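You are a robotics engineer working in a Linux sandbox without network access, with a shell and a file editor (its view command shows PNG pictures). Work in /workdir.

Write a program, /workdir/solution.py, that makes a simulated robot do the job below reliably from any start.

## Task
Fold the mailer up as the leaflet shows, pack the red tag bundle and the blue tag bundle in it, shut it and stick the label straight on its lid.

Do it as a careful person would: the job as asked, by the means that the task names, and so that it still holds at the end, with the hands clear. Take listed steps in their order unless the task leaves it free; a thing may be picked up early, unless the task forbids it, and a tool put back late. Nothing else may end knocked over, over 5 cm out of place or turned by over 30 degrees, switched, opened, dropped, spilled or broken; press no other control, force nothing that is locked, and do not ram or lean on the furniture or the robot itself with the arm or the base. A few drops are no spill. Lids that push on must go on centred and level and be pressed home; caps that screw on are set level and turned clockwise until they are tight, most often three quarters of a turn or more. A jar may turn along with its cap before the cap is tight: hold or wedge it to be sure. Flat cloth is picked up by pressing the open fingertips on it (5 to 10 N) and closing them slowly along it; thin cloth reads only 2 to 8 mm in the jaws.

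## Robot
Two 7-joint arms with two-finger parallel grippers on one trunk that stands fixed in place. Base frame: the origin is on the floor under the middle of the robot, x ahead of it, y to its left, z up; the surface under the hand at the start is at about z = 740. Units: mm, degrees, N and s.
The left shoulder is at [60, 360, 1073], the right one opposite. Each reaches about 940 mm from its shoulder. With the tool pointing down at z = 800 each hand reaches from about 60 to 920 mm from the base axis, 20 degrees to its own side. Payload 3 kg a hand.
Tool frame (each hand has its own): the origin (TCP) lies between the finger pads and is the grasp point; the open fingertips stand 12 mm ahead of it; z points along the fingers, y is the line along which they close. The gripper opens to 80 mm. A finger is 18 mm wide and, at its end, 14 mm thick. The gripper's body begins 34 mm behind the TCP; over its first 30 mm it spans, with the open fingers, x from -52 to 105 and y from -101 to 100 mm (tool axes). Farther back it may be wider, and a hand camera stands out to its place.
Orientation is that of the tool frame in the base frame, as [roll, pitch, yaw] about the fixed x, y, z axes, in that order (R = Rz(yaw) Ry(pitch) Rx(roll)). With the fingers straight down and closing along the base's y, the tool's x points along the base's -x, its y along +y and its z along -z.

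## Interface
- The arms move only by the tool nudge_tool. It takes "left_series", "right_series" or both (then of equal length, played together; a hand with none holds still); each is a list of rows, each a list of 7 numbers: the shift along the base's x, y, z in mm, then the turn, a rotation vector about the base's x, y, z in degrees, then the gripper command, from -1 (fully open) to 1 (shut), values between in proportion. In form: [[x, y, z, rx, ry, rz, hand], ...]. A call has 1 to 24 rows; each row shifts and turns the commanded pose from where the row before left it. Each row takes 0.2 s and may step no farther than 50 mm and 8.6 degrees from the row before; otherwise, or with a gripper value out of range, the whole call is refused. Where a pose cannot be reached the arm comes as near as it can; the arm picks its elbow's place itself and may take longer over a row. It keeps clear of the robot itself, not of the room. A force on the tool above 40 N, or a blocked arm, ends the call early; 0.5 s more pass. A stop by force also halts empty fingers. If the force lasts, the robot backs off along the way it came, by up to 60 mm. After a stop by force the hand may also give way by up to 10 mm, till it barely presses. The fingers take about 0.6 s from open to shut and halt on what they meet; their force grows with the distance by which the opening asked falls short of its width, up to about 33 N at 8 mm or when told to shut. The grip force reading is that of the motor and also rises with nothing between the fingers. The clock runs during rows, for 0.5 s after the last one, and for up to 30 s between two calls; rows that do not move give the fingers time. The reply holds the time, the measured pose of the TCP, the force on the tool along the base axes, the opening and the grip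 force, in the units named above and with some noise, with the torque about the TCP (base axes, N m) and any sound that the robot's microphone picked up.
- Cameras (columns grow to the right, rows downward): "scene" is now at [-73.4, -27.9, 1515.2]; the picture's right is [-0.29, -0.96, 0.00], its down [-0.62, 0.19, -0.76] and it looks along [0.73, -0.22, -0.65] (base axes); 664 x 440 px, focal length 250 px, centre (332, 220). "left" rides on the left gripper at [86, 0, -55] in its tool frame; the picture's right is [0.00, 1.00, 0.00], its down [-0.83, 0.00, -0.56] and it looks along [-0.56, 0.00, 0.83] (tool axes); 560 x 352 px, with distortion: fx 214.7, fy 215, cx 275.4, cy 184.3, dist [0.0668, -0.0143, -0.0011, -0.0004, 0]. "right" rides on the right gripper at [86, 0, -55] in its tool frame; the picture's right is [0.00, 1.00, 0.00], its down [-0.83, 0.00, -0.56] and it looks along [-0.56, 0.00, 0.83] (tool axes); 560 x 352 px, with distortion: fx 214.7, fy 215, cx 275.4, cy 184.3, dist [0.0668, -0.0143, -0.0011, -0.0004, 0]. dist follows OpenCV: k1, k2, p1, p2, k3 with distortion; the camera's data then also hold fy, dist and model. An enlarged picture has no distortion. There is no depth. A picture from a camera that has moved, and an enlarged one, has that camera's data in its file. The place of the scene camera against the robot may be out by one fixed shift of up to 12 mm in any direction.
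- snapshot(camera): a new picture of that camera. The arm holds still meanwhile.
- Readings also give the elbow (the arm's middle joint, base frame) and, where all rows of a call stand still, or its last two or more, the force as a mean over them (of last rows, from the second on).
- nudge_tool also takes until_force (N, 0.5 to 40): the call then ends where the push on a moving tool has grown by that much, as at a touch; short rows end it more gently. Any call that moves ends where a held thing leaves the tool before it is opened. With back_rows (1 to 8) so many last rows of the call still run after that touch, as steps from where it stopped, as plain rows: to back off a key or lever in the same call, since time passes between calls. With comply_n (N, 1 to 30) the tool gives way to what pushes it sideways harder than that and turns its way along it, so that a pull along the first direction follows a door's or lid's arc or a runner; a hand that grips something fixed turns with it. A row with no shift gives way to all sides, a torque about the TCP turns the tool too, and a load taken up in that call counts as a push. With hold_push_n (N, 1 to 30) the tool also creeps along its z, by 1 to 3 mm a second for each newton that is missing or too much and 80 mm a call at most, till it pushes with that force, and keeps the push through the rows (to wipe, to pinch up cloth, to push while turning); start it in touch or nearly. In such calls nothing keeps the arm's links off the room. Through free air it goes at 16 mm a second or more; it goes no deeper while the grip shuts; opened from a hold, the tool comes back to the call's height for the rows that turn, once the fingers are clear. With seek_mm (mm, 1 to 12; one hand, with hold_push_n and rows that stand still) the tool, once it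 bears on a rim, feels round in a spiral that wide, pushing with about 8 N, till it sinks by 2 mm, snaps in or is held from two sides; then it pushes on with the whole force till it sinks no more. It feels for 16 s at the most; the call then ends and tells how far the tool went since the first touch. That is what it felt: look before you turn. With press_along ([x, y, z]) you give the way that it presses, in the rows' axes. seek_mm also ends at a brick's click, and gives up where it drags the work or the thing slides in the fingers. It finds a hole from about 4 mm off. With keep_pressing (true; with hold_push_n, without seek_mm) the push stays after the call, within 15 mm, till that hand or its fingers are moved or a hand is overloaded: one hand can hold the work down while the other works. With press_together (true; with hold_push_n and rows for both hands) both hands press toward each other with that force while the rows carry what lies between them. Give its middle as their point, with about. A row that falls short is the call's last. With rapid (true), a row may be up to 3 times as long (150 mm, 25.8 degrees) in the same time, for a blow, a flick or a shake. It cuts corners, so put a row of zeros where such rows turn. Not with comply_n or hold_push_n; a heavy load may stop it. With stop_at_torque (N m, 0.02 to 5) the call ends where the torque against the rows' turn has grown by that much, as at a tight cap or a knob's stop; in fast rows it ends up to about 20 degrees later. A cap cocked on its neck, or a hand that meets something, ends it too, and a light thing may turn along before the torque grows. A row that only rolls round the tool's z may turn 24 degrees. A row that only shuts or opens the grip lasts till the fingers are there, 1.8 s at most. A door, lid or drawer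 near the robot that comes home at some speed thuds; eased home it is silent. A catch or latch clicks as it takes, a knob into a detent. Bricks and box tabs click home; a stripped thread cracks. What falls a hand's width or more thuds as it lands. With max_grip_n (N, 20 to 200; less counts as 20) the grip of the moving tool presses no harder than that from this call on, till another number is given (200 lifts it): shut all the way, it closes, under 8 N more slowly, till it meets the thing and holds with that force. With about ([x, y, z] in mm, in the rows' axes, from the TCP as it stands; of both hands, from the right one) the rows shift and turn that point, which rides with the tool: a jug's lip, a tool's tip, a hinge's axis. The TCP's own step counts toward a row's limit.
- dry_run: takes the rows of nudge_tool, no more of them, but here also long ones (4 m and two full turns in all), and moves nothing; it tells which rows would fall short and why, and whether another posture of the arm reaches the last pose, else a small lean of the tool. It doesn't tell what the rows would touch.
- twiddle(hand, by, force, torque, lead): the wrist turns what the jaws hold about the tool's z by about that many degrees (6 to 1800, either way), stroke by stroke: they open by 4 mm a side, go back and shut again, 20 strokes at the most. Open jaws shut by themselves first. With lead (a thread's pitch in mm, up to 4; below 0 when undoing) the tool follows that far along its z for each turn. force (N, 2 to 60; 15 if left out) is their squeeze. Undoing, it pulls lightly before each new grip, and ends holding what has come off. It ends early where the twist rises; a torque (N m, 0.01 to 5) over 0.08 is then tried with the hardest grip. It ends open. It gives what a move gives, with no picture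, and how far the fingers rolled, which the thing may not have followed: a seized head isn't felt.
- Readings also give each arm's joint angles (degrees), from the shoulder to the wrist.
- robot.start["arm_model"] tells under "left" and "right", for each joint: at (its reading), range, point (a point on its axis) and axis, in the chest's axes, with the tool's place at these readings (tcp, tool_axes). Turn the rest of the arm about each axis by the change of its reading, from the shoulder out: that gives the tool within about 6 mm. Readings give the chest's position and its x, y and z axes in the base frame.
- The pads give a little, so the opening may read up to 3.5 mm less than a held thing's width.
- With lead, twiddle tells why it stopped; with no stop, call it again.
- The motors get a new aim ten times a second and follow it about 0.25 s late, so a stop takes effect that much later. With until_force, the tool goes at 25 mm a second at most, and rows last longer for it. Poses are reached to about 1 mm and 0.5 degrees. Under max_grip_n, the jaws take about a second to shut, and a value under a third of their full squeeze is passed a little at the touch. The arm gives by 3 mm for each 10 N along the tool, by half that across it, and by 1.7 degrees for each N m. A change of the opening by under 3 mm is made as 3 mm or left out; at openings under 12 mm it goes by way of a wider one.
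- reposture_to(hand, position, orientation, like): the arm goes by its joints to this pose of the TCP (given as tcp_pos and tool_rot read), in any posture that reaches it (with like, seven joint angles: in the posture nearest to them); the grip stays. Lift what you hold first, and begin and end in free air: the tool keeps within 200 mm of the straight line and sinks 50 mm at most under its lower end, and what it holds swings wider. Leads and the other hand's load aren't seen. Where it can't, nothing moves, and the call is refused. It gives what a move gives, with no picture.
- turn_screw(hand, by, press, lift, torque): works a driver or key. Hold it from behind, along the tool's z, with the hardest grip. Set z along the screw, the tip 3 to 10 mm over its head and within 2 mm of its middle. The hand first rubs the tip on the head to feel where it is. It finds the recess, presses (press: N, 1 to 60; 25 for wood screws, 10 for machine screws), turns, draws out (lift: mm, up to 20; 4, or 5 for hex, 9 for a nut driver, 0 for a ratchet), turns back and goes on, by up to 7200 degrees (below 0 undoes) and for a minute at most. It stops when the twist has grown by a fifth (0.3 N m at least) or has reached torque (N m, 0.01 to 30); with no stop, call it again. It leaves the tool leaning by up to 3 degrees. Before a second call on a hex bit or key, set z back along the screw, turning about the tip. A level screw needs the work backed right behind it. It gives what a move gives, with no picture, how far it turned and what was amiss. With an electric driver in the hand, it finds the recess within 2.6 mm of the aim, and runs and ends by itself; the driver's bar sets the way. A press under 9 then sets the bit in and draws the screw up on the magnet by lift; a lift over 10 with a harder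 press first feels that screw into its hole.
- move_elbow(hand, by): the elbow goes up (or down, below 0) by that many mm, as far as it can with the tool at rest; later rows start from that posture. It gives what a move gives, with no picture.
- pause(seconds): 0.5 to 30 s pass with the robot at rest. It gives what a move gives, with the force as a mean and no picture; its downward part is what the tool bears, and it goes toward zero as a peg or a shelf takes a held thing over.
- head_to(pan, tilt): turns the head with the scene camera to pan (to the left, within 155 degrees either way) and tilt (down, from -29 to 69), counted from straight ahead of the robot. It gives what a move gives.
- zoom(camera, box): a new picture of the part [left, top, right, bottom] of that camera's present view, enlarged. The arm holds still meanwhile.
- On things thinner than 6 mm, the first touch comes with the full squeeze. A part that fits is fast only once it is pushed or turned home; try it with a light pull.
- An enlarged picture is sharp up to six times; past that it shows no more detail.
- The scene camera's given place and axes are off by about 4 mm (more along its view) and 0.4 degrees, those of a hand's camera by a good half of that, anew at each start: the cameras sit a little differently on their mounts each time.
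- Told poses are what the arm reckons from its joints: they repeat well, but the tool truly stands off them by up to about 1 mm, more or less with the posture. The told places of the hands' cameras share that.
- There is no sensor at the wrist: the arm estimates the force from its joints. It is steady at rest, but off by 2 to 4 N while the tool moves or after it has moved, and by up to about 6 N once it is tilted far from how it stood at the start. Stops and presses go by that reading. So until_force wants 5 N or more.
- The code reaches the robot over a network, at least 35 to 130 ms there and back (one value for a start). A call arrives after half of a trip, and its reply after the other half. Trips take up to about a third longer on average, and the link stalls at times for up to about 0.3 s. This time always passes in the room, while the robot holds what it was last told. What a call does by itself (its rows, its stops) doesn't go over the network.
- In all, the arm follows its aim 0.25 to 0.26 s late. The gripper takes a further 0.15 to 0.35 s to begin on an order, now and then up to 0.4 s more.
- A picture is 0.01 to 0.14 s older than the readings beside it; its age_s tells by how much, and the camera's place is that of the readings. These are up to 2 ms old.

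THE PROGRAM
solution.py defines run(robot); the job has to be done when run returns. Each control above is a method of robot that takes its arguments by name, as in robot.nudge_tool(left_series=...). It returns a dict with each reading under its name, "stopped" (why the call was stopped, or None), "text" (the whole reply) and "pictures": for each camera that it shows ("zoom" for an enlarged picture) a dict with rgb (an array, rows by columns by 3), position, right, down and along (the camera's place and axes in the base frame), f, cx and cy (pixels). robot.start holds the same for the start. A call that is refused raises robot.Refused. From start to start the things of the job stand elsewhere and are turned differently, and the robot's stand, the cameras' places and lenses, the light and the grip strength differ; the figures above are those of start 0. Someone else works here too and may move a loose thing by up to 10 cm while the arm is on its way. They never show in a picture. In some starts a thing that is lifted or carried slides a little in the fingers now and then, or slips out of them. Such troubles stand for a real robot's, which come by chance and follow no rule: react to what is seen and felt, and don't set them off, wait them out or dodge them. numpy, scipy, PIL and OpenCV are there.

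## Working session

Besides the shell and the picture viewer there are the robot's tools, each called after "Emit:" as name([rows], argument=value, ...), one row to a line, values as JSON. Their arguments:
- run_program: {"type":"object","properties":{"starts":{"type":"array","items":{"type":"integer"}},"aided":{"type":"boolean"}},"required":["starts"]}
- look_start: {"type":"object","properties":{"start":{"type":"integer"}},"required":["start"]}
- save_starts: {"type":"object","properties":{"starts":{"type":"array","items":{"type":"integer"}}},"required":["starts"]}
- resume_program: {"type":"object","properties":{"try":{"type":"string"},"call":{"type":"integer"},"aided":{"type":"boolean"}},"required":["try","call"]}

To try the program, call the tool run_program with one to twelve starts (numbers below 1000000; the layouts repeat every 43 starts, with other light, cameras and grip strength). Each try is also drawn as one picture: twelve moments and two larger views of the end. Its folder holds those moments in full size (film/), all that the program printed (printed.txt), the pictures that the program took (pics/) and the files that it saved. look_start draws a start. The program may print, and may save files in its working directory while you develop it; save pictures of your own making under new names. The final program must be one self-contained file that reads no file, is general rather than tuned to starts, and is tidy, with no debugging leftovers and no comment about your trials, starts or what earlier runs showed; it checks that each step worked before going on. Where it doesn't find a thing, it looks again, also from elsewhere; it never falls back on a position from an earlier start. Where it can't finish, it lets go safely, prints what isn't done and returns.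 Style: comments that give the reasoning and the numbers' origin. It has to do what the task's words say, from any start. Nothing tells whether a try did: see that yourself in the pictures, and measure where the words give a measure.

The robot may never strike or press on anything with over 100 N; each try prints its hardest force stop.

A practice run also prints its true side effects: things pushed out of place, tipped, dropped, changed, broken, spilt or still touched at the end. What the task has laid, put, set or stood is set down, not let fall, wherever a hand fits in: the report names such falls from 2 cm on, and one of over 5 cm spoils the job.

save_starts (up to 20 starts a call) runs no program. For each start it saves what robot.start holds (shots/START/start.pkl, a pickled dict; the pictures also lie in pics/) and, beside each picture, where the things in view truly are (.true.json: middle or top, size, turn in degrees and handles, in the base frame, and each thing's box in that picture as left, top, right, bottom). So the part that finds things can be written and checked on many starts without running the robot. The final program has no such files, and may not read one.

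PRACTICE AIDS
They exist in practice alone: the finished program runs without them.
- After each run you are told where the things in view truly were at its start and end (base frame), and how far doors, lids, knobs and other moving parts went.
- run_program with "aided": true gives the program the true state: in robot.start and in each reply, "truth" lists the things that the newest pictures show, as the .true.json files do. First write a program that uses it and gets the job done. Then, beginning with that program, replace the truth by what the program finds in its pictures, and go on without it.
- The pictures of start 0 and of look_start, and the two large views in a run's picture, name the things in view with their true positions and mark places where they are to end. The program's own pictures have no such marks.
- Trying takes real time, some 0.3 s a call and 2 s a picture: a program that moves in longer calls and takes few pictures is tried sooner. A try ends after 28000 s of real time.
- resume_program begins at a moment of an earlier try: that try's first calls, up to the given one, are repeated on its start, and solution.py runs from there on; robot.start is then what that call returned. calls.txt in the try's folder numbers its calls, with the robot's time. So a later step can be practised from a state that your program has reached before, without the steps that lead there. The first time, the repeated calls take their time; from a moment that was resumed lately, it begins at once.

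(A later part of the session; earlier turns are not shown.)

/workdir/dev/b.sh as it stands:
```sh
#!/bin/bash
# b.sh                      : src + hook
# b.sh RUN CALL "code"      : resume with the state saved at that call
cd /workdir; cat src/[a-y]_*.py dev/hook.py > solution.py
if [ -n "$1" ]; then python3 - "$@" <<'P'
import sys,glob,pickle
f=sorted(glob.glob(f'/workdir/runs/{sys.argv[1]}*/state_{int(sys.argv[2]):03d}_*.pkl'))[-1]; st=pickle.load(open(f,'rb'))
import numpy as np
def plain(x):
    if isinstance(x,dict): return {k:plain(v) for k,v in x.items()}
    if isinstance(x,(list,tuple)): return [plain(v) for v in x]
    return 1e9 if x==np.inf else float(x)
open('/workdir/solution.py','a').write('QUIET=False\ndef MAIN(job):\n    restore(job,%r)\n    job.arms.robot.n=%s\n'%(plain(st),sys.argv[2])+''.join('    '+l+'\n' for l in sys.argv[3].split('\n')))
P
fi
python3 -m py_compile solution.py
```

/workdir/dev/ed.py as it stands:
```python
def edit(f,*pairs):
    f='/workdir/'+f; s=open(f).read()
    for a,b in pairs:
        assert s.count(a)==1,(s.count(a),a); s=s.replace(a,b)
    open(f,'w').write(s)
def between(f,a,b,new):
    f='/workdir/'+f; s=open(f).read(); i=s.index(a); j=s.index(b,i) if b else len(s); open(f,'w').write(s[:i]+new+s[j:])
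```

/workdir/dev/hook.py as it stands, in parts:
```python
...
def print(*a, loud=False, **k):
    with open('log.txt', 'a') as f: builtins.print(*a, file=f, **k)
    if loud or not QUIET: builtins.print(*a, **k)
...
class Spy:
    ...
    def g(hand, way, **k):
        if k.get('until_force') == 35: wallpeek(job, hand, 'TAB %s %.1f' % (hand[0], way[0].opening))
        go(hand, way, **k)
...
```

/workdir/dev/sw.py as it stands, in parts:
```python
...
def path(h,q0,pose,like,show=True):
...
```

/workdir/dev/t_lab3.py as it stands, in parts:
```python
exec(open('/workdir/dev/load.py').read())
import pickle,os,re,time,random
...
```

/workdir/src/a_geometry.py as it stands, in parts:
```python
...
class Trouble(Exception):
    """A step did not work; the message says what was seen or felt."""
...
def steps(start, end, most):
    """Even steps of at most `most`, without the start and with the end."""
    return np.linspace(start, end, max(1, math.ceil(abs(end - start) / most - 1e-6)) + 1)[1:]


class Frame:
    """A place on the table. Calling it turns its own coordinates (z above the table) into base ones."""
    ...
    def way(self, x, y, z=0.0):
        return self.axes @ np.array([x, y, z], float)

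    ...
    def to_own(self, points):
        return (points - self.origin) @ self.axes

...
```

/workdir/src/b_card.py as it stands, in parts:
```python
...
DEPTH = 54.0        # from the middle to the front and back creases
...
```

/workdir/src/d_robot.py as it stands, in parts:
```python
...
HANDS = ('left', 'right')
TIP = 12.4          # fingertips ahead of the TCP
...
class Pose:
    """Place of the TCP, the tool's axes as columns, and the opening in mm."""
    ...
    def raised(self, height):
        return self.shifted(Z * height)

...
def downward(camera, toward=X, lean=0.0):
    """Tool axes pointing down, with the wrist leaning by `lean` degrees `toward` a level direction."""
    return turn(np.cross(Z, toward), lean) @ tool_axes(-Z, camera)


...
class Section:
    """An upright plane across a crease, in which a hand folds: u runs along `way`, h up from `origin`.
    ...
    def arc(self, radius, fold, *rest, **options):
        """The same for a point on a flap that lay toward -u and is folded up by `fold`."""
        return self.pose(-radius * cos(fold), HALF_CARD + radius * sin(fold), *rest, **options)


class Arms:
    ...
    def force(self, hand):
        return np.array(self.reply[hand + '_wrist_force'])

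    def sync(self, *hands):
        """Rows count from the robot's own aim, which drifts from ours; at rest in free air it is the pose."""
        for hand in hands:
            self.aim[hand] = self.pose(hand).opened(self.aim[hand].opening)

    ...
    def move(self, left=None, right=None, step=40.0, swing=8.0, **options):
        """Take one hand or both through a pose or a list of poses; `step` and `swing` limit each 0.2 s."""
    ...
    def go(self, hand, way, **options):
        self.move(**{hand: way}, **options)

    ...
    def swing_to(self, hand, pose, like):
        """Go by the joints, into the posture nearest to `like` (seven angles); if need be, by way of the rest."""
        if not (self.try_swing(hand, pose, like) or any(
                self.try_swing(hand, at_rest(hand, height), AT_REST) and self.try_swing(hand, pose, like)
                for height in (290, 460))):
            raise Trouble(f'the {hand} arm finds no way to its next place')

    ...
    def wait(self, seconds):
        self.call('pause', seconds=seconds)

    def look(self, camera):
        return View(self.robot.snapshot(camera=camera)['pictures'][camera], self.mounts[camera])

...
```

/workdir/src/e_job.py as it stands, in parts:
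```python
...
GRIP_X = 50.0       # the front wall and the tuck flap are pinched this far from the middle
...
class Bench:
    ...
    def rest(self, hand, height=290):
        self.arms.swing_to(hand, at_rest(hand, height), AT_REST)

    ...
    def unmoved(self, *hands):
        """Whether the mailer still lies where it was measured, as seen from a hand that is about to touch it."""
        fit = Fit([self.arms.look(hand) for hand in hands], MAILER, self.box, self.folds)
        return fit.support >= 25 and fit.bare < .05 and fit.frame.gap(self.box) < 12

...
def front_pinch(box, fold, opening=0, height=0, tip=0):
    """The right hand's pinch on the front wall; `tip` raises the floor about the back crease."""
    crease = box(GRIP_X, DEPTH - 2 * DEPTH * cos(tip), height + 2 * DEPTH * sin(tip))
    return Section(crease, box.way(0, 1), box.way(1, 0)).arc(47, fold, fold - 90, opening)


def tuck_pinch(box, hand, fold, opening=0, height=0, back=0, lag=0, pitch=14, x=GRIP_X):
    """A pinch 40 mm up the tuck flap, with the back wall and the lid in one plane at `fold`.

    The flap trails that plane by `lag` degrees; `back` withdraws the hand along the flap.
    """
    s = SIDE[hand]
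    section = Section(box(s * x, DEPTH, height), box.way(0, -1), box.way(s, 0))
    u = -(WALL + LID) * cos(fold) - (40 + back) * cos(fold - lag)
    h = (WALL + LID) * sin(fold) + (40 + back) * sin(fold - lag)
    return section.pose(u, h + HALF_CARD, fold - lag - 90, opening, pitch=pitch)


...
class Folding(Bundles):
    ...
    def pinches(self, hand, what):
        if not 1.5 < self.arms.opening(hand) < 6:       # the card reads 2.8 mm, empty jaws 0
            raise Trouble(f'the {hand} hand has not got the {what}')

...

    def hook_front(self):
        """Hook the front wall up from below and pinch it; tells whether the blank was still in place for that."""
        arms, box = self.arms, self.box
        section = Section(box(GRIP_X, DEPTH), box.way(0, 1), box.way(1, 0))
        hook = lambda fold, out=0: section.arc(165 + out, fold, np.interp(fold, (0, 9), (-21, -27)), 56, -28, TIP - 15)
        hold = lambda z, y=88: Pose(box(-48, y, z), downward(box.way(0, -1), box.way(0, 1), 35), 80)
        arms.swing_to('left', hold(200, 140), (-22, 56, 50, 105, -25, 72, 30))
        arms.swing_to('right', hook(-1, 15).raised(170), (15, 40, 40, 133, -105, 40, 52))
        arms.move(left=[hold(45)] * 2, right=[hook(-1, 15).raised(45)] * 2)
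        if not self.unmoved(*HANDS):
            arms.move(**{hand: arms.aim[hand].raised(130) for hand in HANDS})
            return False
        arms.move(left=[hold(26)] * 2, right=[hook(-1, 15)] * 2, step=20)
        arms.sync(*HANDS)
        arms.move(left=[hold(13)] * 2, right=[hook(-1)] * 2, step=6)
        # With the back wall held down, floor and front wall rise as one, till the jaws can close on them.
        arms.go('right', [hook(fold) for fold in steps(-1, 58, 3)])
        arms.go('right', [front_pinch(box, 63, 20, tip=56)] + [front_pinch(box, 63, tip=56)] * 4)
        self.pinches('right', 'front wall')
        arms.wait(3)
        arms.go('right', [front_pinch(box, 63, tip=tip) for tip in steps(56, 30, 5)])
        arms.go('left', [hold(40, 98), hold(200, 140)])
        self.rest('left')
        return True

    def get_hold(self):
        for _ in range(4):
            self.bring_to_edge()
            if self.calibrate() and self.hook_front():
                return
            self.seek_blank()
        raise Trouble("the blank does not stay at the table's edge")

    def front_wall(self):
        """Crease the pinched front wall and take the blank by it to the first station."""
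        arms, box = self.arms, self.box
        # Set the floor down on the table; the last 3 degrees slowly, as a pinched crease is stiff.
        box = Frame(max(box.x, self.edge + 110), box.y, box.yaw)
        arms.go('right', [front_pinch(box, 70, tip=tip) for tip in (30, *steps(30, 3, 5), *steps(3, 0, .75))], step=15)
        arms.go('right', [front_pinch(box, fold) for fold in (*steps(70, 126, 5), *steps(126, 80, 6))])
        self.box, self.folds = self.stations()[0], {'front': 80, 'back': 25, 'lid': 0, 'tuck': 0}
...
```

Emit:
resume_program(try="runs/189_start30", call=76, aided=true)

```text
start 30: the program ran to its end; ended at 150 s after 41 calls; force stops 0; side effects: order box back is still touched; order box left back ear is still touched; picture: runs/193_start30/film.png
truly, at the start (base frame, mm): mailer middle [413.0, -104.0, 741.0], turned -43.0 degrees; red tag bundle middle [339.0, 216.0, 748.0], turned -159.0 degrees; mailer inside top [416.0, -101.0, 743.0], turned -43.0 degrees; blue tag bundle middle [463.0, 331.0, 748.0], turned -8.0 degrees; label middle [497.0, -407.0, 815.0], turned -81.0 degrees; label feeder middle [537.0, -401.0, 777.0], turned -81.0 degrees; mailer right front ear middle [436.0, -238.0, 741.0], turned to -0.0 degrees (shut 90.0, open 0.0); mailer right inner wall middle [544.0, -228.0, 741.0], turned to 0.0 degrees (shut 90.0, open 0.0); mailer right wall top middle [521.0, -206.0, 741.0], turned to 0.0 degrees (shut 90.0, open 0.0); mailer right outer wall middle [498.0, -185.0, 741.0], turned to -0.0 degrees (shut 90.0, open 0.0); mailer tuck flap middle [579.0, 71.0, 741.0], turned to -0.0 degrees (shut 90.0, open 0.0); mailer front wall middle [357.0, -164.0, 741.0], turned to 0.0 degrees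 (shut 90.0, open 0.0); mailer right back ear middle [548.0, -120.0, 741.0], turned to 0.0 degrees (shut 90.0, open 0.0); mailer leaflet middle [771.0, 5.0, 873.0], turned -91.0 degrees; mailer left lid wing middle [455.0, 82.0, 741.0], turned to 0.0 degrees (shut 90.0, open 0.0); mailer back wall middle [470.0, -44.0, 741.0], turned to -0.0 degrees (shut 90.0, open 0.0)
truly, at the end (base frame, mm): mailer middle [371.0, 98.0, 742.0], turned -90.0 degrees; red tag bundle middle [551.0, 340.0, 748.0], turned -180.0 degrees; mailer inside top [375.0, 98.0, 743.0], turned -90.0 degrees; blue tag bundle middle [552.0, 420.0, 748.0], turned 0.0 degrees; label middle [497.0, -407.0, 815.0], turned -81.0 degrees; mailer back wall middle [454.0, 99.0, 741.0], turned to 0.2 degrees (shut 90.0, open 0.0); mailer left back ear middle [452.0, 207.0, 741.0], turned to 0.0 degrees (shut 90.0, open 0.0); mailer lid middle [535.0, 99.0, 742.0], turned to 0.1 degrees (shut 90.0, open 0.0); mailer left lid wing middle [535.0, 197.0, 742.0], turned to 0.0 degrees (shut 90.0, open 0.0); mailer front wall middle [289.0, 98.0, 742.0], turned to 0.6 degrees (shut 90.0, open 0.0); mailer right front ear middle [291.0, -11.0, 742.0], turned to -0.0 degrees (shut 90.0, open 0.0); mailer left outer wall middle [371.0, 215.0, 742.0], turned to 0.4 degrees (shut 90.0, open 0.0); mailer right outer wall middle [372.0, -19.0, 742.0], turned to 0.4 degrees (shut 90.0, open 0.0); mailer left wall top middle [370.0, 247.0, 742.0], turned to 0.1 degrees (shut 90.0, open 0.0); mailer right wall top middle [372.0, -50.0, 742.0], turned to 0.1 degrees (shut 90.0, open 0.0); mailer right back ear middle [453.0, -10.0, 742.0], turned to 0.2 degrees (shut 90.0, open 0.0)
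truly, parts that move: mailer right front ear turns from 90 (shut) to 0 (open) degrees: -0 at the start, -0 to -0 on the way, -0 at the end; mailer right inner wall turns from 90 (shut) to 0 (open) degrees: 0 at the start, 0 to 0 on the way, -0 at the end; mailer right wall top turns from 90 (shut) to 0 (open) degrees: 0 at the start, 0 to 0.1 on the way, 0.1 at the end; mailer right outer wall turns from 90 (shut) to 0 (open) degrees: -0 at the start, -0 to 0.6 on the way, 0.4 at the end; mailer tuck flap turns from 90 (shut) to 0 (open) degrees: -0 at the start, -0 to -0 on the way, 0 at the end; mailer front wall turns from 90 (shut) to 0 (open) degrees: 0 at the start, 0 to 2.2 on the way, 0.6 at the end; mailer right back ear turns from 90 (shut) to 0 (open) degrees: 0 at the start, 0 to 0.2 on the way, 0.2 at the end; mailer left lid wing turns from 90 (shut) to 0 (open) degrees: 0 at the start, 0 to 0 on the way, 0 at the end
a [ 50.2 -79.1  15. ] F [2.2 1.7 3. ] L [-5.4 -7.3 21.5] (1.0, -82.0, 2.0, 0.0) (1.0, 0.0, 2.0, None) (1.0, 83.0, 1.0, -0.0)
b [ 50.6 -68.9  14.5] F [ 2.  -7.3  3. ] L [-4.6 -3.8 19.8] (1.0, -80.0, 2.0, -0.0) (1.0, 2.0, 2.0, None) (1.0, 85.0, 1.0, -0.0)
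c04 [ 50.4 -67.1  24. ] F [ 2.3 -3.7 -1.3] L [-4.6 -2.5 19.3] (2.0, -79.0, 10.0, 0.9) (1.0, 3.0, 5.0, None) (1.0, 86.0, 1.0, 3.6)
c08 [ 50.5 -65.2  33.3] F [ 0.7 -4.8 -3. ] L [-3.1 -1.6 18.3] (2.0, -78.0, 19.0, 2.2) (2.0, 4.0, 8.0, None) (1.0, 86.0, 2.0, 6.9)
c12 [ 50.5 -61.2  42.4] F [ 0.1  1.  -0.6] L [-3.2 -1.8 19.3] (2.0, -79.0, 2.0, 0.6) (2.0, 3.0, 2.0, None) (1.0, 86.0, 1.0, 0.2)
c16 [ 50.3 -57.4  52.4] F [ 0.1  1.8 -2.6] L [-3.7 -2.  18.8] (2.0, -79.0, 2.0, 0.6) (2.0, 3.0, 2.0, None) (1.0, 86.0, 1.0, 0.2)
c20 [ 50.3 -54.   61.5] F [ 0.2  3.1 -2.7] L [-3.4 -1.8 18.8] (2.0, -79.0, 2.0, 0.6) (2.0, 3.0, 2.0, None) (1.0, 86.0, 1.0, 0.2)
c24 [ 50.5 -49.7  69.7] F [-0.1  0.9 -2.1] L [-3.5 -2.  18.7] (2.0, -79.0, 2.0, 0.6) (2.0, 3.0, 2.0, None) (1.0, 86.0, 1.0, 0.2)
c28 [ 50.1 -44.2  78.2] F [ 1.   0.9 -0.9] L [-3.2 -1.7 18.5] (2.0, -79.0, 2.0, 0.6) (2.0, 3.0, 2.0, None) (1.0, 86.0, 1.0, 0.2)
c32 [ 50.7 -38.9  86.2] F [ 1.6  1.1 -0.4] L [-2.8 -1.6 18.1] (2.0, -79.0, 2.0, 0.6) (2.0, 3.0, 2.0, None) (1.0, 86.0, 1.0, 0.2)
d [ 50.7 -53.4  85.5] F [-0.7  3.7 -0.7] L [-3.4 -1.7 18.7] (2.0, -79.0, 2.0, 0.6) (2.0, 3.0, 2.0, None) (1.0, 86.0, 1.0, 0.2)
e [ 50.2 -53.6  86. ] F [-1.   3.8 -0.5] L [-3.5 -1.9 18.8] (2.0, -79.0, 2.0, 0.6) (2.0, 3.0, 2.0, None) (1.0, 86.0, 1.0, 0.2)
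```

```bash
cd /workdir; cat > /tmp/code2.txt <<'E'
arms, box = job.arms, job.box
def st(tag, save=False):
    v=arms.look('right'); T=arms.robot.fresh; arms.look('left'); T={**arms.robot.fresh,**T}; g=lambda n:(*box.to_own(np.array(T[n]['centre'])).round().tolist(), T[n].get('now')) if n in T else None
    print(tag, 'F', arms.force('right')@box.axes, g('mailer front wall'), g('mailer back wall'))
    if save: Image.fromarray(v.data['rgb']).save('p_%s.png'%tag)
    return T
def edge(fold, slid, roll=-2.6, c=1):
    section = Section(box(GRIP_X, DEPTH + slid), box.way(0, 1), box.way(1, 0))
    return section.arc(165, fold, roll, 80, -40, TIP - c)
hold = lambda z, y=88: Pose(box(-48, y, z), downward(box.way(0, -1), box.way(0, 1), 35), 80)
arms.swing_to('left', hold(200, 140), (-22, 56, 50, 105, -25, 72, 30))
arms.swing_to('right', edge(0, -8).raised(170), (15, 40, 40, 133, -105, 40, 52))
arms.move(left=[hold(45)] * 2, right=[edge(0, -8).raised(45)] * 2)
arms.move(left=[hold(26)] * 2, right=[edge(0, -8).raised(8)] * 2, step=20)
arms.sync(*HANDS)
arms.move(left=[hold(12)] * 2, step=4)
off=0
for name, folds, slids, rolls in (
    ('flush fast', (2,7,13,19,25), (7,7,7,7,7), (-2,0,2,4,6)),
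    ('wedge fast', (2,7,13,19,25), (7,8,9,10,10), (-6,-14,-22,-30,-35)),
    ('steep wedge', (1,2,3,4,5,6,8,11,15,20,25), (7,7,7,7,7,7,8,9,10,11,12), (-8,-15,-22,-29,-36,-43,-45,-45,-45,-45,-45))):
    arms.go('right', [edge(0, off - 8).raised(8), edge(0, off - 8).raised(-1), edge(0, off - 8).raised(-1)], step=10)
    arms.go('right', [edge(0, off + 6).raised(-1)], step=3)
    try: arms.go('right', [edge(f, off + s, r) for f, s, r in zip(folds, slids, rolls)])
    except Trouble as e: print(e)
    T=st(name, True); arms.wait(2); st(' later')
    arms.go('right', edge(25, off - 15, rolls[-1])); T=st(' free')
    if T['mailer back wall']['now'] > 1.5: break
    off = box.to_own(np.array(T['mailer front wall']['centre']))[1] + 82
E
dev/b.sh 189_start30 76 "$(cat /tmp/code2.txt)"
```

```text
(no output)
```

Emit:
resume_program(try="runs/189_start30", call=76, aided=true)

```text
start 30: the program ran to its end; ended at 134 s after 16 calls; force stops 0; side effects: order box back is still touched; order box left back ear is still touched; picture: runs/194_start30/film.png
truly, at the start (base frame, mm): mailer middle [413.0, -104.0, 741.0], turned -43.0 degrees; red tag bundle middle [339.0, 216.0, 748.0], turned -159.0 degrees; mailer inside top [416.0, -101.0, 743.0], turned -43.0 degrees; blue tag bundle middle [463.0, 331.0, 748.0], turned -8.0 degrees; label middle [497.0, -407.0, 815.0], turned -81.0 degrees; label feeder middle [537.0, -401.0, 777.0], turned -81.0 degrees; mailer right front ear middle [436.0, -238.0, 741.0], turned to -0.0 degrees (shut 90.0, open 0.0); mailer right inner wall middle [544.0, -228.0, 741.0], turned to 0.0 degrees (shut 90.0, open 0.0); mailer right wall top middle [521.0, -206.0, 741.0], turned to 0.0 degrees (shut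 90.0, open 0.0); mailer right outer wall middle [498.0, -185.0, 741.0], turned to -0.0 degrees (shut 90.0, open 0.0); mailer tuck flap middle [579.0, 71.0, 741.0], turned to -0.0 degrees (shut 90.0, open 0.0); mailer front wall middle [357.0, -164.0, 741.0], turned to 0.0 degrees (shut 90.0, open 0.0); mailer right back ear middle [548.0, -120.0, 741.0], turned to 0.0 degrees (shut 90.0, open 0.0); mailer leaflet middle [771.0, 5.0, 873.0], turned -91.0 degrees; mailer left lid wing middle [455.0, 82.0, 741.0], turned to 0.0 degrees (shut 90.0, open 0.0); mailer back wall middle [470.0, -44.0, 741.0], turned to -0.0 degrees (shut 90.0, open 0.0)
truly, at the end (base frame, mm): mailer middle [372.0, 98.0, 743.0], turned -90.0 degrees; red tag bundle middle [551.0, 340.0, 748.0], turned -180.0 degrees; mailer inside top [376.0, 98.0, 745.0], turned -90.0 degrees; blue tag bundle middle [552.0, 420.0, 748.0], turned 0.0 degrees; label middle [497.0, -407.0, 815.0], turned -81.0 degrees; mailer back wall middle [454.0, 99.0, 741.0], turned to 1.7 degrees (shut 90.0, open 0.0); mailer left back ear middle [452.0, 207.0, 741.0], turned to 0.0 degrees (shut 90.0, open 0.0); mailer front wall middle [289.0, 98.0, 746.0], turned to 0.2 degrees (shut 90.0, open 0.0); mailer lid middle [535.0, 99.0, 742.0], turned to 0.5 degrees (shut 90.0, open 0.0); mailer left lid wing middle [535.0, 197.0, 742.0], turned to 0.1 degrees (shut 90.0, open 0.0); mailer right front ear middle [291.0, -11.0, 746.0], turned to 0.0 degrees (shut 90.0, open 0.0); mailer left outer wall middle [371.0, 215.0, 743.0], turned to 0.2 degrees (shut 90.0, open 0.0); mailer right outer wall middle [372.0, -19.0, 743.0], turned to 0.2 degrees (shut 90.0, open 0.0); mailer left wall top middle [371.0, 247.0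, 743.0], turned to 0.1 degrees (shut 90.0, open 0.0); mailer right wall top middle [372.0, -50.0, 743.0], turned to 0.1 degrees (shut 90.0, open 0.0); mailer right back ear middle [453.0, -10.0, 742.0], turned to 0.2 degrees (shut 90.0, open 0.0)
truly, parts that move: mailer right front ear turns from 90 (shut) to 0 (open) degrees: -0 at the start, -0 to -0 on the way, 0 at the end; mailer right inner wall turns from 90 (shut) to 0 (open) degrees: 0 at the start, 0 to 0 on the way, 0 at the end; mailer right wall top turns from 90 (shut) to 0 (open) degrees: 0 at the start, 0 to 0.1 on the way, 0.1 at the end; mailer right outer wall turns from 90 (shut) to 0 (open) degrees: -0 at the start, -0 to 0.2 on the way, 0.2 at the end; mailer tuck flap turns from 90 (shut) to 0 (open) degrees: -0 at the start, -0 to -0 on the way, 0 at the end; mailer front wall turns from 90 (shut) to 0 (open) degrees: 0 at the start, 0 to 0.2 on the way, 0.2 at the end; mailer right back ear turns from 90 (shut) to 0 (open) degrees: 0 at the start, 0 to 0.2 on the way, 0.2 at the end; mailer left lid wing turns from 90 (shut) to 0 (open) degrees: 0 at the start, 0 to 0.1 on the way, 0.1 at the end
flush fast F [-0.1  1.9 -0.5] (2.0, -79.0, 6.0, 0.2) (1.0, 86.0, 1.0, 1.7)
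 later F [ 0.   1.9 -0.5] (2.0, -79.0, 6.0, 0.2) (1.0, 86.0, 1.0, 1.7)
 free F [0.1 2.3 0.4] (2.0, -79.0, 6.0, 0.2) (1.0, 86.0, 1.0, 1.7)
```

```bash
cd /workdir; cat > /tmp/code2.txt <<'E'
arms, box = job.arms, job.box
def st(tag, save=False):
    v=arms.look('right'); T=arms.robot.fresh; arms.look('left'); T={**arms.robot.fresh,**T}; g=lambda n:(*job.box.to_own(np.array(T[n]['centre'])).round().tolist(), T[n].get('now')) if n in T else None
    print(tag, 'F', arms.force('right')@box.axes, 'w', arms.opening('right'), g('mailer front wall'), g('mailer back wall'))
    if save: Image.fromarray(v.data['rgb']).save('p_%s.png'%tag)
    return T
def edge(fold, out=0):
    by = lambda folds, values: np.interp(fold, folds, values)
    section = Section(box(GRIP_X, DEPTH), box.way(0, 1), box.way(1, 0))
    opening = by((30, 58), (80, 56))
    return section.arc(165 + out - by((0, 2, 25, 45), (3, 4, 4, 0)), fold, by((13, 35), (-2.6, -27)), opening, -opening / 2, TIP - by((25, 50), (1, 12)))
hold = lambda z, y=88: Pose(job.box(-48, y, z), downward(box.way(0, -1), box.way(0, 1), 35), 80)
arms.swing_to('left', hold(200, 140), (-22, 56, 50, 105, -25, 72, 30))
arms.swing_to('right', edge(0, 15).raised(170), (15, 40, 40, 133, -105, 40, 52))
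arms.move(left=[hold(45)] * 2, right=[edge(0, 15).raised(45)] * 2)
arms.move(left=[hold(26)] * 2, right=[edge(0, 15).raised(8)] * 2, step=20)
arms.sync(*HANDS)
arms.move(left=[hold(13)] * 2, step=4)
for k in range(4):
    arms.go('right', [edge(0, 15).raised(z) for z in (30, 8, -1, -1)], step=20)
    box = Frame(*box(0, 3)[:2], box.yaw)
    arms.go('right', edge(0).raised(-1), step=3)
    arms.go('right', [edge(f) for f in (2, 7, 13, 19, 25, *steps(25, 58, 3))]); st('up%d' % k, True)
    arms.go('right', [front_pinch(box, 63, 20, tip=56)] + [front_pinch(box, 63, tip=56)] * 4); st(' pinch')
    if arms.opening('right') > 1.5: break
    arms.go('right', [edge(58, 15), edge(30, 20)])
E
dev/b.sh 189_start30 76 "$(cat /tmp/code2.txt)"
```

```text
(no output)
```

Emit:
resume_program(try="runs/189_start30", call=76, aided=true)

```text
start 30: the program ran to its end; ended at 149 s after 22 calls; force stops 0; side effects: order box front is still touched; order box back is still touched; order box left back ear is still touched; picture: runs/195_start30/film.png
truly, at the start (base frame, mm): mailer middle [413.0, -104.0, 741.0], turned -43.0 degrees; red tag bundle middle [339.0, 216.0, 748.0], turned -159.0 degrees; mailer inside top [416.0, -101.0, 743.0], turned -43.0 degrees; blue tag bundle middle [463.0, 331.0, 748.0], turned -8.0 degrees; label middle [497.0, -407.0, 815.0], turned -81.0 degrees; label feeder middle [537.0, -401.0, 777.0], turned -81.0 degrees; mailer right front ear middle [436.0, -238.0, 741.0], turned to -0.0 degrees (shut 90.0, open 0.0); mailer right inner wall middle [544.0, -228.0, 741.0], turned to 0.0 degrees (shut 90.0, open 0.0); mailer right wall top middle [521.0, -206.0, 741.0], turned to 0.0 degrees (shut 90.0, open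 0.0); mailer right outer wall middle [498.0, -185.0, 741.0], turned to -0.0 degrees (shut 90.0, open 0.0); mailer tuck flap middle [579.0, 71.0, 741.0], turned to -0.0 degrees (shut 90.0, open 0.0); mailer front wall middle [357.0, -164.0, 741.0], turned to 0.0 degrees (shut 90.0, open 0.0); mailer right back ear middle [548.0, -120.0, 741.0], turned to 0.0 degrees (shut 90.0, open 0.0); mailer leaflet middle [771.0, 5.0, 873.0], turned -91.0 degrees; mailer left lid wing middle [455.0, 82.0, 741.0], turned to 0.0 degrees (shut 90.0, open 0.0); mailer back wall middle [470.0, -44.0, 741.0], turned to -0.0 degrees (shut 90.0, open 0.0)
truly, at the end (base frame, mm): mailer middle [397.0, 99.0, 787.0], turned -89.0 degrees; red tag bundle middle [551.0, 340.0, 748.0], turned -180.0 degrees; mailer inside top [401.0, 99.0, 784.0], turned -89.0 degrees; blue tag bundle middle [552.0, 420.0, 748.0], turned 0.0 degrees; label middle [497.0, -407.0, 815.0], turned -81.0 degrees; mailer front wall middle [354.0, 98.0, 857.0], turned to 6.1 degrees (shut 90.0, open 0.0); mailer back wall middle [456.0, 99.0, 742.0], turned to 56.1 degrees (shut 90.0, open 0.0); mailer left back ear middle [453.0, 208.0, 742.0], turned to -0.1 degrees (shut 90.0, open 0.0); mailer right front ear middle [356.0, -10.0, 856.0], turned to -0.0 degrees (shut 90.0, open 0.0); mailer left lid wing middle [536.0, 198.0, 742.0], turned to 0.1 degrees (shut 90.0, open 0.0); mailer lid middle [536.0, 100.0, 742.0], turned to 0.5 degrees (shut 90.0, open 0.0); mailer left outer wall middle [396.0, 216.0, 787.0], turned to 0.8 degrees (shut 90.0, open 0.0); mailer left wall top middle [396.0, 248.0, 787.0], turned to 0.1 degrees (shut 90.0, open 0.0); mailer right outer wall middle [399.0, -18.0, 787.0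], turned to 0.6 degrees (shut 90.0, open 0.0); mailer right wall top middle [399.0, -50.0, 787.0], turned to 0.1 degrees (shut 90.0, open 0.0); mailer left inner wall middle [396.0, 279.0, 788.0], turned to -0.0 degrees (shut 90.0, open 0.0)
truly, parts that move: mailer right front ear turns from 90 (shut) to 0 (open) degrees: -0 at the start, -0 to -0 on the way, -0 at the end; mailer right inner wall turns from 90 (shut) to 0 (open) degrees: 0 at the start, 0 to 0 on the way, -0 at the end; mailer right wall top turns from 90 (shut) to 0 (open) degrees: 0 at the start, 0 to 0.1 on the way, 0.1 at the end; mailer right outer wall turns from 90 (shut) to 0 (open) degrees: -0 at the start, -0 to 0.6 on the way, 0.6 at the end; mailer tuck flap turns from 90 (shut) to 0 (open) degrees: -0 at the start, -0 to -0 on the way, 0 at the end; mailer front wall turns from 90 (shut) to 0 (open) degrees: 0 at the start, 0 to 6.2 on the way, 6.1 at the end; mailer right back ear turns from 90 (shut) to 0 (open) degrees: 0 at the start, 0 to 0.2 on the way, 0.2 at the end; mailer left lid wing turns from 90 (shut) to 0 (open) degrees: 0 at the start, 0 to 0.1 on the way, 0.1 at the end
up0 F [ 2.9  1.5 -0.1] w 55.1 None (1.0, 86.0, 1.0, 1.5)
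 pinch F [ 1.6  2.5 -1.8] w 0.0 (2.0, -78.0, 5.0, 0.3) (1.0, 86.0, 1.0, 1.5)
up1 F [-0.5  0.9  0.4] w 55.8 (2.0, -13.0, 117.0, 6.0) (1.0, 88.0, 2.0, 56.1)
 pinch F [-1.4  0.7  1.8] w 3.0 (2.0, -14.0, 117.0, 6.1) (1.0, 88.0, 2.0, 56.1)
```

```bash
cd /workdir; cat > /tmp/e.py <<'E'
import sys; sys.path.insert(0,'/workdir/dev')
from ed import *
edit('src/e_job.py',('''def tuck_pinch(box, hand, fold,''','''def front_hook(box, fold, out=0):
    """The lower pad under the blank's front edge, which is lifted by `fold` about the back crease."""
    section = Section(box(GRIP_X, DEPTH), box.way(0, 1), box.way(1, 0))
    return section.arc(165 + out, fold, np.interp(fold, (0, 9), (-21, -27)), 56, -28, TIP - 15)


def front_rub(box, fold, out=0):
    """The same from the bare table: the pad's very end pushes on that edge, 3 mm or 7 N, till it gets under it."""
    by = lambda folds, values: np.interp(fold, folds, values)
    section, opening = Section(box(GRIP_X, DEPTH), box.way(0, 1), box.way(1, 0)), by((30, 58), (80, 56))
    return section.arc(165 + out - by((0, 2, 25, 45), (3, 4, 4, 0)), fold, by((13, 35), (-2.6, -27)),
                       opening, -opening / 2, TIP - by((25, 50), (1, 12)))


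def tuck_pinch(box, hand, fold,'''))
between('src/e_job.py',"    def hook_front(self):","    def get_hold(self):",'''    def hook_front(self):
        """Lift the front wall and pinch it; tells whether the blank was still in place for that."""
        arms, box = self.arms, self.box
        overhangs = box(0, -111)[0] < self.edge - 15
        ready = front_hook(box, -1, 15) if overhangs else front_rub(box, 0, 15).raised(8)
        hold = lambda z, y=88: Pose(box(-48, y, z), downward(box.way(0, -1), box.way(0, 1), 35), 80)
        arms.swing_to('left', hold(200, 140), (-22, 56, 50, 105, -25, 72, 30))
        arms.swing_to('right', ready.raised(170), (15, 40, 40, 133, -105, 40, 52))
        arms.move(left=[hold(45)] * 2, right=[ready.raised(45)] * 2)
        if not self.unmoved(*HANDS):
            arms.move(**{hand: arms.aim[hand].raised(130) for hand in HANDS})
            return False
        arms.move(left=[hold(26)] * 2, right=[ready] * 2, step=20)
        arms.sync(*HANDS)
        # With the back wall held down, floor and front wall rise as one, till the jaws can close on them.
        arms.go('left', [hold(13)] * 2, step=6)
        if overhangs:
            arms.go('right', [front_hook(box, -1)] * 2, step=6)
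            self.lift_front([front_hook(box, fold) for fold in steps(-1, 58, 3)])
        else:
            self.rub_front()
        arms.wait(3)
        arms.go('right', [front_pinch(self.box, 63, tip=tip) for tip in steps(56, 30, 5)])
        arms.go('left', [hold(40, 98), hold(200, 140)])
        self.rest('left')
        return True

    def lift_front(self, way):
        self.arms.go('right', way)
        self.arms.go('right', [front_pinch(self.box, 63, opening, tip=56) for opening in (20, 0, 0, 0, 0)])
        self.pinches('right', 'front wall')

    def rub_front(self):
        """Where the table meets the robot's base plate, only the pad's friction can lift the edge.

        The edge creeps off the pad within a second, so the stroke starts quickly. Even one that
        loses the edge leaves it some 5 mm up, where the next finds more hold.
        """
        arms = self.arms
        for _ in range(6):
            arms.go('right', [front_rub(self.box, 0, 15).raised(z) for z in (30, 8, -1, -1)], step=20)
            self.box = Frame(*self.box(0, 3)[:2], self.box.yaw)     # pushed till it slides, the push is known
            arms.go('right', front_rub(self.box, 0).raised(-1), step=3)
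            with contextlib.suppress(Trouble):
                return self.lift_front([front_rub(self.box, fold) for fold in (2, 7, 13, 19, *steps(22, 58, 3))])
            arms.go('right', [front_rub(self.box, fold, 20) for fold in (58, 30)])
        raise Trouble('the front wall does not come off the table')

''')
E
python3 /tmp/e.py; dev/b.sh
```

```text
(no output)
```

Emit:
run_program(starts=[30,73,78,79], aided=true)

```text
start 30: the program ran to its end; ended at 831 s after 386 calls; force stops 2, the hardest at 40 N; side effects: none; picture: runs/196_start30/film.png
truly, at the start (base frame, mm): mailer middle [413.0, -104.0, 741.0], turned -43.0 degrees; red tag bundle middle [339.0, 216.0, 748.0], turned -159.0 degrees; mailer inside top [416.0, -101.0, 743.0], turned -43.0 degrees; blue tag bundle middle [463.0, 331.0, 748.0], turned -8.0 degrees; label middle [497.0, -407.0, 815.0], turned -81.0 degrees; label feeder middle [537.0, -401.0, 777.0], turned -81.0 degrees; mailer right front ear middle [436.0, -238.0, 741.0], turned to -0.0 degrees (shut 90.0, open 0.0); mailer right inner wall middle [544.0, -228.0, 741.0], turned to 0.0 degrees (shut 90.0, open 0.0); mailer right wall top middle [521.0, -206.0, 741.0], turned to 0.0 degrees (shut 90.0, open 0.0); mailer right outer wall middle [498.0, -185.0, 741.0], turned to -0.0 degrees (shut 90.0, open 0.0); mailer tuck flap middle [579.0, 71.0, 741.0], turned to -0.0 degrees (shut 90.0, open 0.0); mailer front wall middle [357.0, -164.0, 741.0], turned to 0.0 degrees (shut 90.0, open 0.0); mailer right back ear middle [548.0, -120.0, 741.0], turned to 0.0 degrees (shut 90.0, open 0.0); mailer leaflet middle [771.0, 5.0, 873.0], turned -91.0 degrees; mailer left lid wing middle [455.0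, 82.0, 741.0], turned to 0.0 degrees (shut 90.0, open 0.0); mailer back wall middle [470.0, -44.0, 741.0], turned to -0.0 degrees (shut 90.0, open 0.0)
truly, at the end (base frame, mm): mailer middle [450.0, -54.0, 741.0], turned -111.0 degrees; red tag bundle middle [445.0, -84.0, 751.0], turned 158.0 degrees; mailer inside top [454.0, -56.0, 743.0], turned -111.0 degrees; blue tag bundle middle [467.0, -27.0, 751.0], turned -21.0 degrees; label middle [441.0, -71.0, 798.0], turned -111.0 degrees; label feeder middle [537.0, -401.0, 777.0], turned -81.0 degrees; stop pin middle [470.0, 620.0, 788.0], turned -90.0 degrees; head plate middle [390.0, 447.0, 758.0], turned 0.0 degrees; stop pin middle [515.0, 620.0, 788.0], turned -90.0 degrees; stripper plate middle [390.0, 525.0, 756.0], turned 0.0 degrees; plate rest middle [390.0, 486.0, 746.0], turned -90.0 degrees; hole punch middle [380.0, 620.0, 770.0], turned -90.0 degrees; punch block middle [425.0, 620.0, 762.0], turned -90.0 degrees; hole punch middle [335.0, 620.0, 770.0], turned -90.0 degrees; mailer right wall top middle [420.0, -134.0, 799.0], turned to 88.6 degrees (shut 90.0, open 0.0); mailer right back ear middle [447.0, -145.0, 768.0], turned to 89.5 degrees (shut 90.0, open 0.0)
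truly, parts that move: mailer right front ear turns from 90 (shut) to 0 (open) degrees: -0 at the start, -62.7 to 152.6 on the way, 89.5 at the end; mailer right inner wall turns from 90 (shut) to 0 (open) degrees: 0 at the start, -1.5 to 108.9 on the way, 90.7 at the end; mailer right wall top turns from 90 (shut) to 0 (open) degrees: 0 at the start, -1.8 to 98.4 on the way, 88.6 at the end; mailer right outer wall turns from 90 (shut) to 0 (open) degrees: -0 at the start, -5 to 90.4 on the way, 89.5 at the end; mailer tuck flap turns from 90 (shut) to 0 (open) degrees: -0 at the start, -14.2 to 119.4 on the way, 88 at the end; mailer front wall turns from 90 (shut) to 0 (open) degrees: 0 at the start, 0 to 158.4 on the way, 89.3 at the end; mailer right back ear turns from 90 (shut) to 0 (open) degrees: 0 at the start, -7.6 to 137.4 on the way, 89.5 at the end; mailer left lid wing turns from 90 (shut) to 0 (open) degrees: 0 at the start, -1.4 to 154.5 on the way, 88.9 at the end
   !183 row 6 (right hand): F passed its limit at 40 N (the readings are from after the stop); 
   !336 row 10 (left hand): F passed its limit at 40 N (the readings are from after the stop); 
END lid 91.5 label 18.5,-3.5,0.2 [797.0, 800.0]

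start 73: the program ran to its end; ended at 758 s after 383 calls; force stops 0; side effects: none; picture: runs/196_start73/film.png
truly, at the start (base frame, mm): mailer middle [413.0, -104.0, 741.0], turned -43.0 degrees; red tag bundle middle [339.0, 216.0, 748.0], turned -159.0 degrees; mailer inside top [416.0, -101.0, 743.0], turned -43.0 degrees; blue tag bundle middle [463.0, 330.0, 748.0], turned -8.0 degrees; label middle [497.0, -407.0, 815.0], turned -81.0 degrees; mailer right front ear middle [436.0, -238.0, 741.0], turned to -0.0 degrees (shut 90.0, open 0.0); mailer right wall top middle [521.0, -207.0, 741.0], turned to 0.0 degrees (shut 90.0, open 0.0); mailer right outer wall middle [498.0, -185.0, 741.0], turned to -0.0 degrees (shut 90.0, open 0.0); mailer right inner wall middle [544.0, -228.0, 741.0], turned to 0.0 degrees (shut 90.0, open 0.0); label feeder middle [537.0, -401.0, 777.0], turned -81.0 degrees; mailer front wall middle [357.0, -164.0, 741.0], turned to 0.0 degrees (shut 90.0, open 0.0); mailer right back ear middle [548.0, -120.0, 741.0], turned to 0.0 degrees (shut 90.0, open 0.0); mailer back wall middle [470.0, -44.0, 741.0], turned to -0.0 degrees (shut 90.0, open 0.0); mailer left lid wing middle [455.0, 82.0, 741.0], turned to 0.0 degrees (shut 90.0, open 0.0); mailer tuck flap middle [579.0, 70.0, 741.0], turned to -0.0 degrees (shut 90.0, open 0.0); mailer lid middle [526.0, 14.0, 741.0], turned to -0.0 degrees (shut 90.0, open 0.0)
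truly, at the end (base frame, mm): mailer middle [462.0, -56.0, 741.0], turned -110.0 degrees; red tag bundle middle [456.0, -86.0, 751.0], turned 159.0 degrees; mailer inside top [466.0, -57.0, 743.0], turned -110.0 degrees; blue tag bundle middle [477.0, -30.0, 751.0], turned -18.0 degrees; label middle [454.0, -75.0, 798.0], turned -110.0 degrees; label feeder middle [537.0, -401.0, 777.0], turned -81.0 degrees; stop pin middle [470.0, 620.0, 788.0], turned -90.0 degrees; head plate middle [390.0, 447.0, 758.0], turned 0.0 degrees; stop pin middle [515.0, 620.0, 788.0], turned -90.0 degrees; stripper plate middle [390.0, 525.0, 756.0], turned 0.0 degrees; plate rest middle [390.0, 486.0, 746.0], turned -90.0 degrees; punch block middle [425.0, 620.0, 762.0], turned -90.0 degrees; mailer right wall top middle [433.0, -136.0, 799.0], turned to 90.3 degrees (shut 90.0, open 0.0); mailer right back ear middle [461.0, -146.0, 768.0], turned to 89.5 degrees (shut 90.0, open 0.0); mailer right outer wall middle [432.0, -139.0, 770.0], turned to 89.5 degrees (shut 90.0, open 0.0); mailer right lid wing middle [437.0, -129.0, 775.0], turned to 88.9 degrees (shut 90.0, open 0.0)
truly, parts that move: mailer right front ear turns from 90 (shut) to 0 (open) degrees: -0 at the start, -72.2 to 145.9 on the way, 89.5 at the end; mailer right wall top turns from 90 (shut) to 0 (open) degrees: 0 at the start, -1.2 to 98.6 on the way, 90.3 at the end; mailer right outer wall turns from 90 (shut) to 0 (open) degrees: -0 at the start, -4.4 to 90.4 on the way, 89.5 at the end; mailer right inner wall turns from 90 (shut) to 0 (open) degrees: 0 at the start, -0.9 to 99.8 on the way, 89 at the end; mailer front wall turns from 90 (shut) to 0 (open) degrees: 0 at the start, 0 to 161 on the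 way, 89.4 at the end; mailer right back ear turns from 90 (shut) to 0 (open) degrees: 0 at the start, -6.8 to 128.7 on the way, 89.5 at the end; mailer back wall turns from 90 (shut) to 0 (open) degrees: -0 at the start, -0 to 91.3 on the way, 91 at the end; mailer left lid wing turns from 90 (shut) to 0 (open) degrees: 0 at the start, -1.3 to 157.3 on the way, 88.9 at the end
END lid 91.5 label 20.6,-1.2,-0.5 [797.0, 800.0]

start 78: the program ran to its end; ended at 779 s after 367 calls; force stops 2, the hardest at 40 N; side effects: none; picture: runs/196_start78/film.png
truly, at the start (base frame, mm): mailer middle [684.0, -133.0, 741.0], turned 6.0 degrees; red tag bundle middle [765.0, 275.0, 748.0], turned 85.0 degrees; mailer inside top [684.0, -129.0, 743.0], turned 6.0 degrees; blue tag bundle middle [541.0, 167.0, 748.0], turned -75.0 degrees; label middle [618.0, -477.0, 815.0], turned -61.0 degrees; mailer left front ear middle [584.0, -225.0, 741.0], turned to -0.0 degrees (shut 90.0, open 0.0); mailer left wall top middle [536.0, -148.0, 741.0], turned to 0.0 degrees (shut 90.0, open 0.0); mailer left inner wall middle [505.0, -151.0, 741.0], turned to 0.0 degrees (shut 90.0, open 0.0); mailer left outer wall middle [568.0, -145.0, 741.0], turned to -0.0 degrees (shut 90.0, open 0.0); mailer front wall middle [692.0, -215.0, 741.0], turned to 0.0 degrees (shut 90.0, open 0.0); label feeder middle [654.0, -457.0, 777.0], turned -61.0 degrees; mailer left back ear middle [568.0, -63.0, 741.0], turned to 0.0 degrees (shut 90.0, open 0.0); mailer tuck flap middle [660.0, 106.0, 741.0], turned to -0.0 degrees (shut 90.0, open 0.0); mailer back wall middle [676.0, -51.0, 741.0], turned to -0.0 degrees (shut 90.0, open 0.0); head plate middle [640.0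, 447.0, 758.0], turned 0.0 degrees; mailer right front ear middle [800.0, -203.0, 741.0], turned to -0.0 degrees (shut 90.0, open 0.0)
truly, at the end (base frame, mm): mailer middle [609.0, -63.0, 741.0], turned -113.0 degrees; red tag bundle middle [601.0, -93.0, 751.0], turned 158.0 degrees; mailer inside top [613.0, -65.0, 743.0], turned -113.0 degrees; blue tag bundle middle [625.0, -39.0, 751.0], turned -20.0 degrees; label middle [599.0, -77.0, 798.0], turned -113.0 degrees; hole punch middle [585.0, 620.0, 770.0], turned -90.0 degrees; head plate middle [640.0, 447.0, 758.0], turned 0.0 degrees; label feeder middle [654.0, -457.0, 777.0], turned -61.0 degrees; stripper plate middle [640.0, 525.0, 756.0], turned 0.0 degrees; plate rest middle [640.0, 486.0, 746.0], turned -90.0 degrees; hole punch middle [630.0, 620.0, 770.0], turned -90.0 degrees; mailer right wall top middle [576.0, -142.0, 799.0], turned to 89.0 degrees (shut 90.0, open 0.0); hole punch middle [675.0, 620.0, 770.0], turned -90.0 degrees; mailer right outer wall middle [575.0, -145.0, 770.0], turned to 89.5 degrees (shut 90.0, open 0.0); mailer right front ear middle [548.0, -130.0, 769.0], turned to 89.5 degrees (shut 90.0, open 0.0); mailer right lid wing middle [580.0, -135.0, 775.0], turned to 88.9 degrees (shut 90.0, open 0.0)
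truly, parts that move: mailer left front ear turns from 90 (shut) to 0 (open) degrees: -0 at the start, -70.3 to 152.8 on the way, 89.5 at the end; mailer left wall top turns from 90 (shut) to 0 (open) degrees: 0 at the start, -2.4 to 99.3 on the way, 90.2 at the end; mailer left inner wall turns from 90 (shut) to 0 (open) degrees: 0 at the start, -2 to 101.1 on the way, 89 at the end; mailer left outer wall turns from 90 (shut) to 0 (open) degrees: -0 at the start, -5.4 to 90.4 on the way, 89.5 at the end; mailer front wall turns from 90 (shut) to 0 (open) degrees: 0 at the start, 0 to 160.5 on the way, 89.4 at the end; mailer left back ear turns from 90 (shut) to 0 (open) degrees: 0 at the start, -1.1 to 130.4 on the way, 89.5 at the end; mailer tuck flap turns from 90 (shut) to 0 (open) degrees: -0 at the start, -17.1 to 119.7 on the way, 88 at the end; mailer back wall turns from 90 (shut) to 0 (open) degrees: -0 at the start, -0 to 91.3 on the way, 91 at the end
   !163 row 9 (right hand): F passed its limit at 40 N (the readings are from after the stop); 
END lid 91.5 label 16.2,-5.1,-0.2 [796.0, 800.0]

start 79: the program ran to its end; ended at 682 s after 324 calls; force stops 0; side effects: none; picture: runs/196_start79/film.png
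truly, at the start (base frame, mm): mailer middle [616.0, -176.0, 741.0], turned -109.0 degrees; red tag bundle middle [647.0, 236.0, 748.0], turned -16.0 degrees; mailer inside top [620.0, -177.0, 743.0], turned -109.0 degrees; blue tag bundle middle [697.0, 64.0, 748.0], turned -164.0 degrees; label middle [563.0, -539.0, 815.0], turned -69.0 degrees; head plate middle [640.0, 397.0, 758.0], turned 0.0 degrees; mailer left inner wall middle [674.0, -5.0, 741.0], turned to 0.0 degrees (shut 90.0, open 0.0); mailer right front ear middle [504.0, -252.0, 741.0], turned to -0.0 degrees (shut 90.0, open 0.0); mailer left wall top middle [664.0, -35.0, 741.0], turned to 0.0 degrees (shut 90.0, open 0.0); plate rest middle [640.0, 436.0, 746.0], turned -90.0 degrees; mailer left front ear middle [574.0, -47.0, 741.0], turned to -0.0 degrees (shut 90.0, open 0.0); mailer right outer wall middle [578.0, -286.0, 741.0], turned to -0.0 degrees (shut 90.0, open 0.0); mailer right wall top middle [568.0, -317.0, 741.0], turned to 0.0 degrees (shut 90.0, open 0.0); mailer right inner wall middle [558.0, -346.0, 741.0], turned to 0.0 degrees (shut 90.0, open 0.0); mailer left outer wall middle [653.0, -65.0, 741.0], turned to -0.0 degrees (shut 90.0, open 0.0); mailer front wall middle [538.0, -149.0, 741.0], turned to 0.0 degrees (shut 90.0, open 0.0)
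truly, at the end (base frame, mm): mailer middle [592.0, -51.0, 741.0], turned -108.0 degrees; red tag bundle middle [588.0, -81.0, 751.0], turned -19.0 degrees; mailer inside top [596.0, -52.0, 743.0], turned -108.0 degrees; blue tag bundle middle [607.0, -23.0, 751.0], turned 163.0 degrees; label middle [563.0, -539.0, 815.0], turned -69.0 degrees; mailer left lid wing middle [658.0, 10.0, 855.0], turned to 88.0 degrees (shut 90.0, open 0.0); mailer lid middle [653.0, -71.0, 850.0], turned to -11.9 degrees (shut 90.0, open 0.0); mailer tuck flap middle [645.0, -68.0, 918.0], turned to 58.0 degrees (shut 90.0, open 0.0); mailer left wall top middle [619.0, 30.0, 798.0], turned to 90.5 degrees (shut 90.0, open 0.0); mailer left outer wall middle [620.0, 33.0, 770.0], turned to 89.5 degrees (shut 90.0, open 0.0); mailer left inner wall middle [618.0, 27.0, 770.0], turned to 88.7 degrees (shut 90.0, open 0.0); mailer back wall middle [643.0, -68.0, 770.0], turned to 90.6 degrees (shut 90.0, open 0.0); mailer right lid wing middle [609.0, -138.0, 855.0], turned to 89.6 degrees (shut 90.0, open 0.0); mailer left front ear middle [590.0, 40.0, 769.0], turned to 89.5 degrees (shut 90.0, open 0.0); mailer right wall top middle [566.0, -132.0, 799.0], turned to 88.8 degrees (shut 90.0, open 0.0); mailer leaflet middle [998.0, -72.0, 873.0], turned -93.0 degrees
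truly, parts that move: mailer left inner wall turns from 90 (shut) to 0 (open) degrees: 0 at the start, -1.7 to 99.9 on the way, 88.7 at the end; mailer right front ear turns from 90 (shut) to 0 (open) degrees: -0 at the start, -55.7 to 151.1 on the way, 89.5 at the end; mailer left wall top turns from 90 (shut) to 0 (open) degrees: 0 at the start, -2.1 to 99.3 on the way, 90.5 at the end; mailer left front ear turns from 90 (shut) to 0 (open) degrees: -0 at the start, -55.7 to 143.5 on the way, 89.5 at the end; mailer right outer wall turns from 90 (shut) to 0 (open) degrees: -0 at the start, -5.8 to 90.4 on the way, 89.5 at the end; mailer right wall top turns from 90 (shut) to 0 (open) degrees: 0 at the start, -2.6 to 97.9 on the way, 88.8 at the end; mailer right inner wall turns from 90 (shut) to 0 (open) degrees: 0 at the start, -2.2 to 99.2 on the way, 90.5 at the end; mailer left outer wall turns from 90 (shut) to 0 (open) degrees: -0 at the start, -5 to 90.4 on the way, 89.5 at the end
   !320 left hand out of reach, approached as far as the arm can: row 3 (row 3: the arm is stretched; short by 10.0 mm and 0.0 degrees)
TROUBLE 320 the left hand stopped: out of reach [('shut', 1584), ('anchor', 1533), ('set_wings', 1476), ('wing', 1450), ('swing_to', 641), ('try_swing', 659), ('g', 1802)]
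left [-146.5  134.3  144.6] [-0.6 -4.3 -0.1] 79.9 [10. 83. -0. 24. 62. 96. 85.]
right [179.3  -0.  290.1] [ 0.9 -0.5  1.3] 56.1 [  2.  -6.  14. 132.   2.  54. -57.]
```

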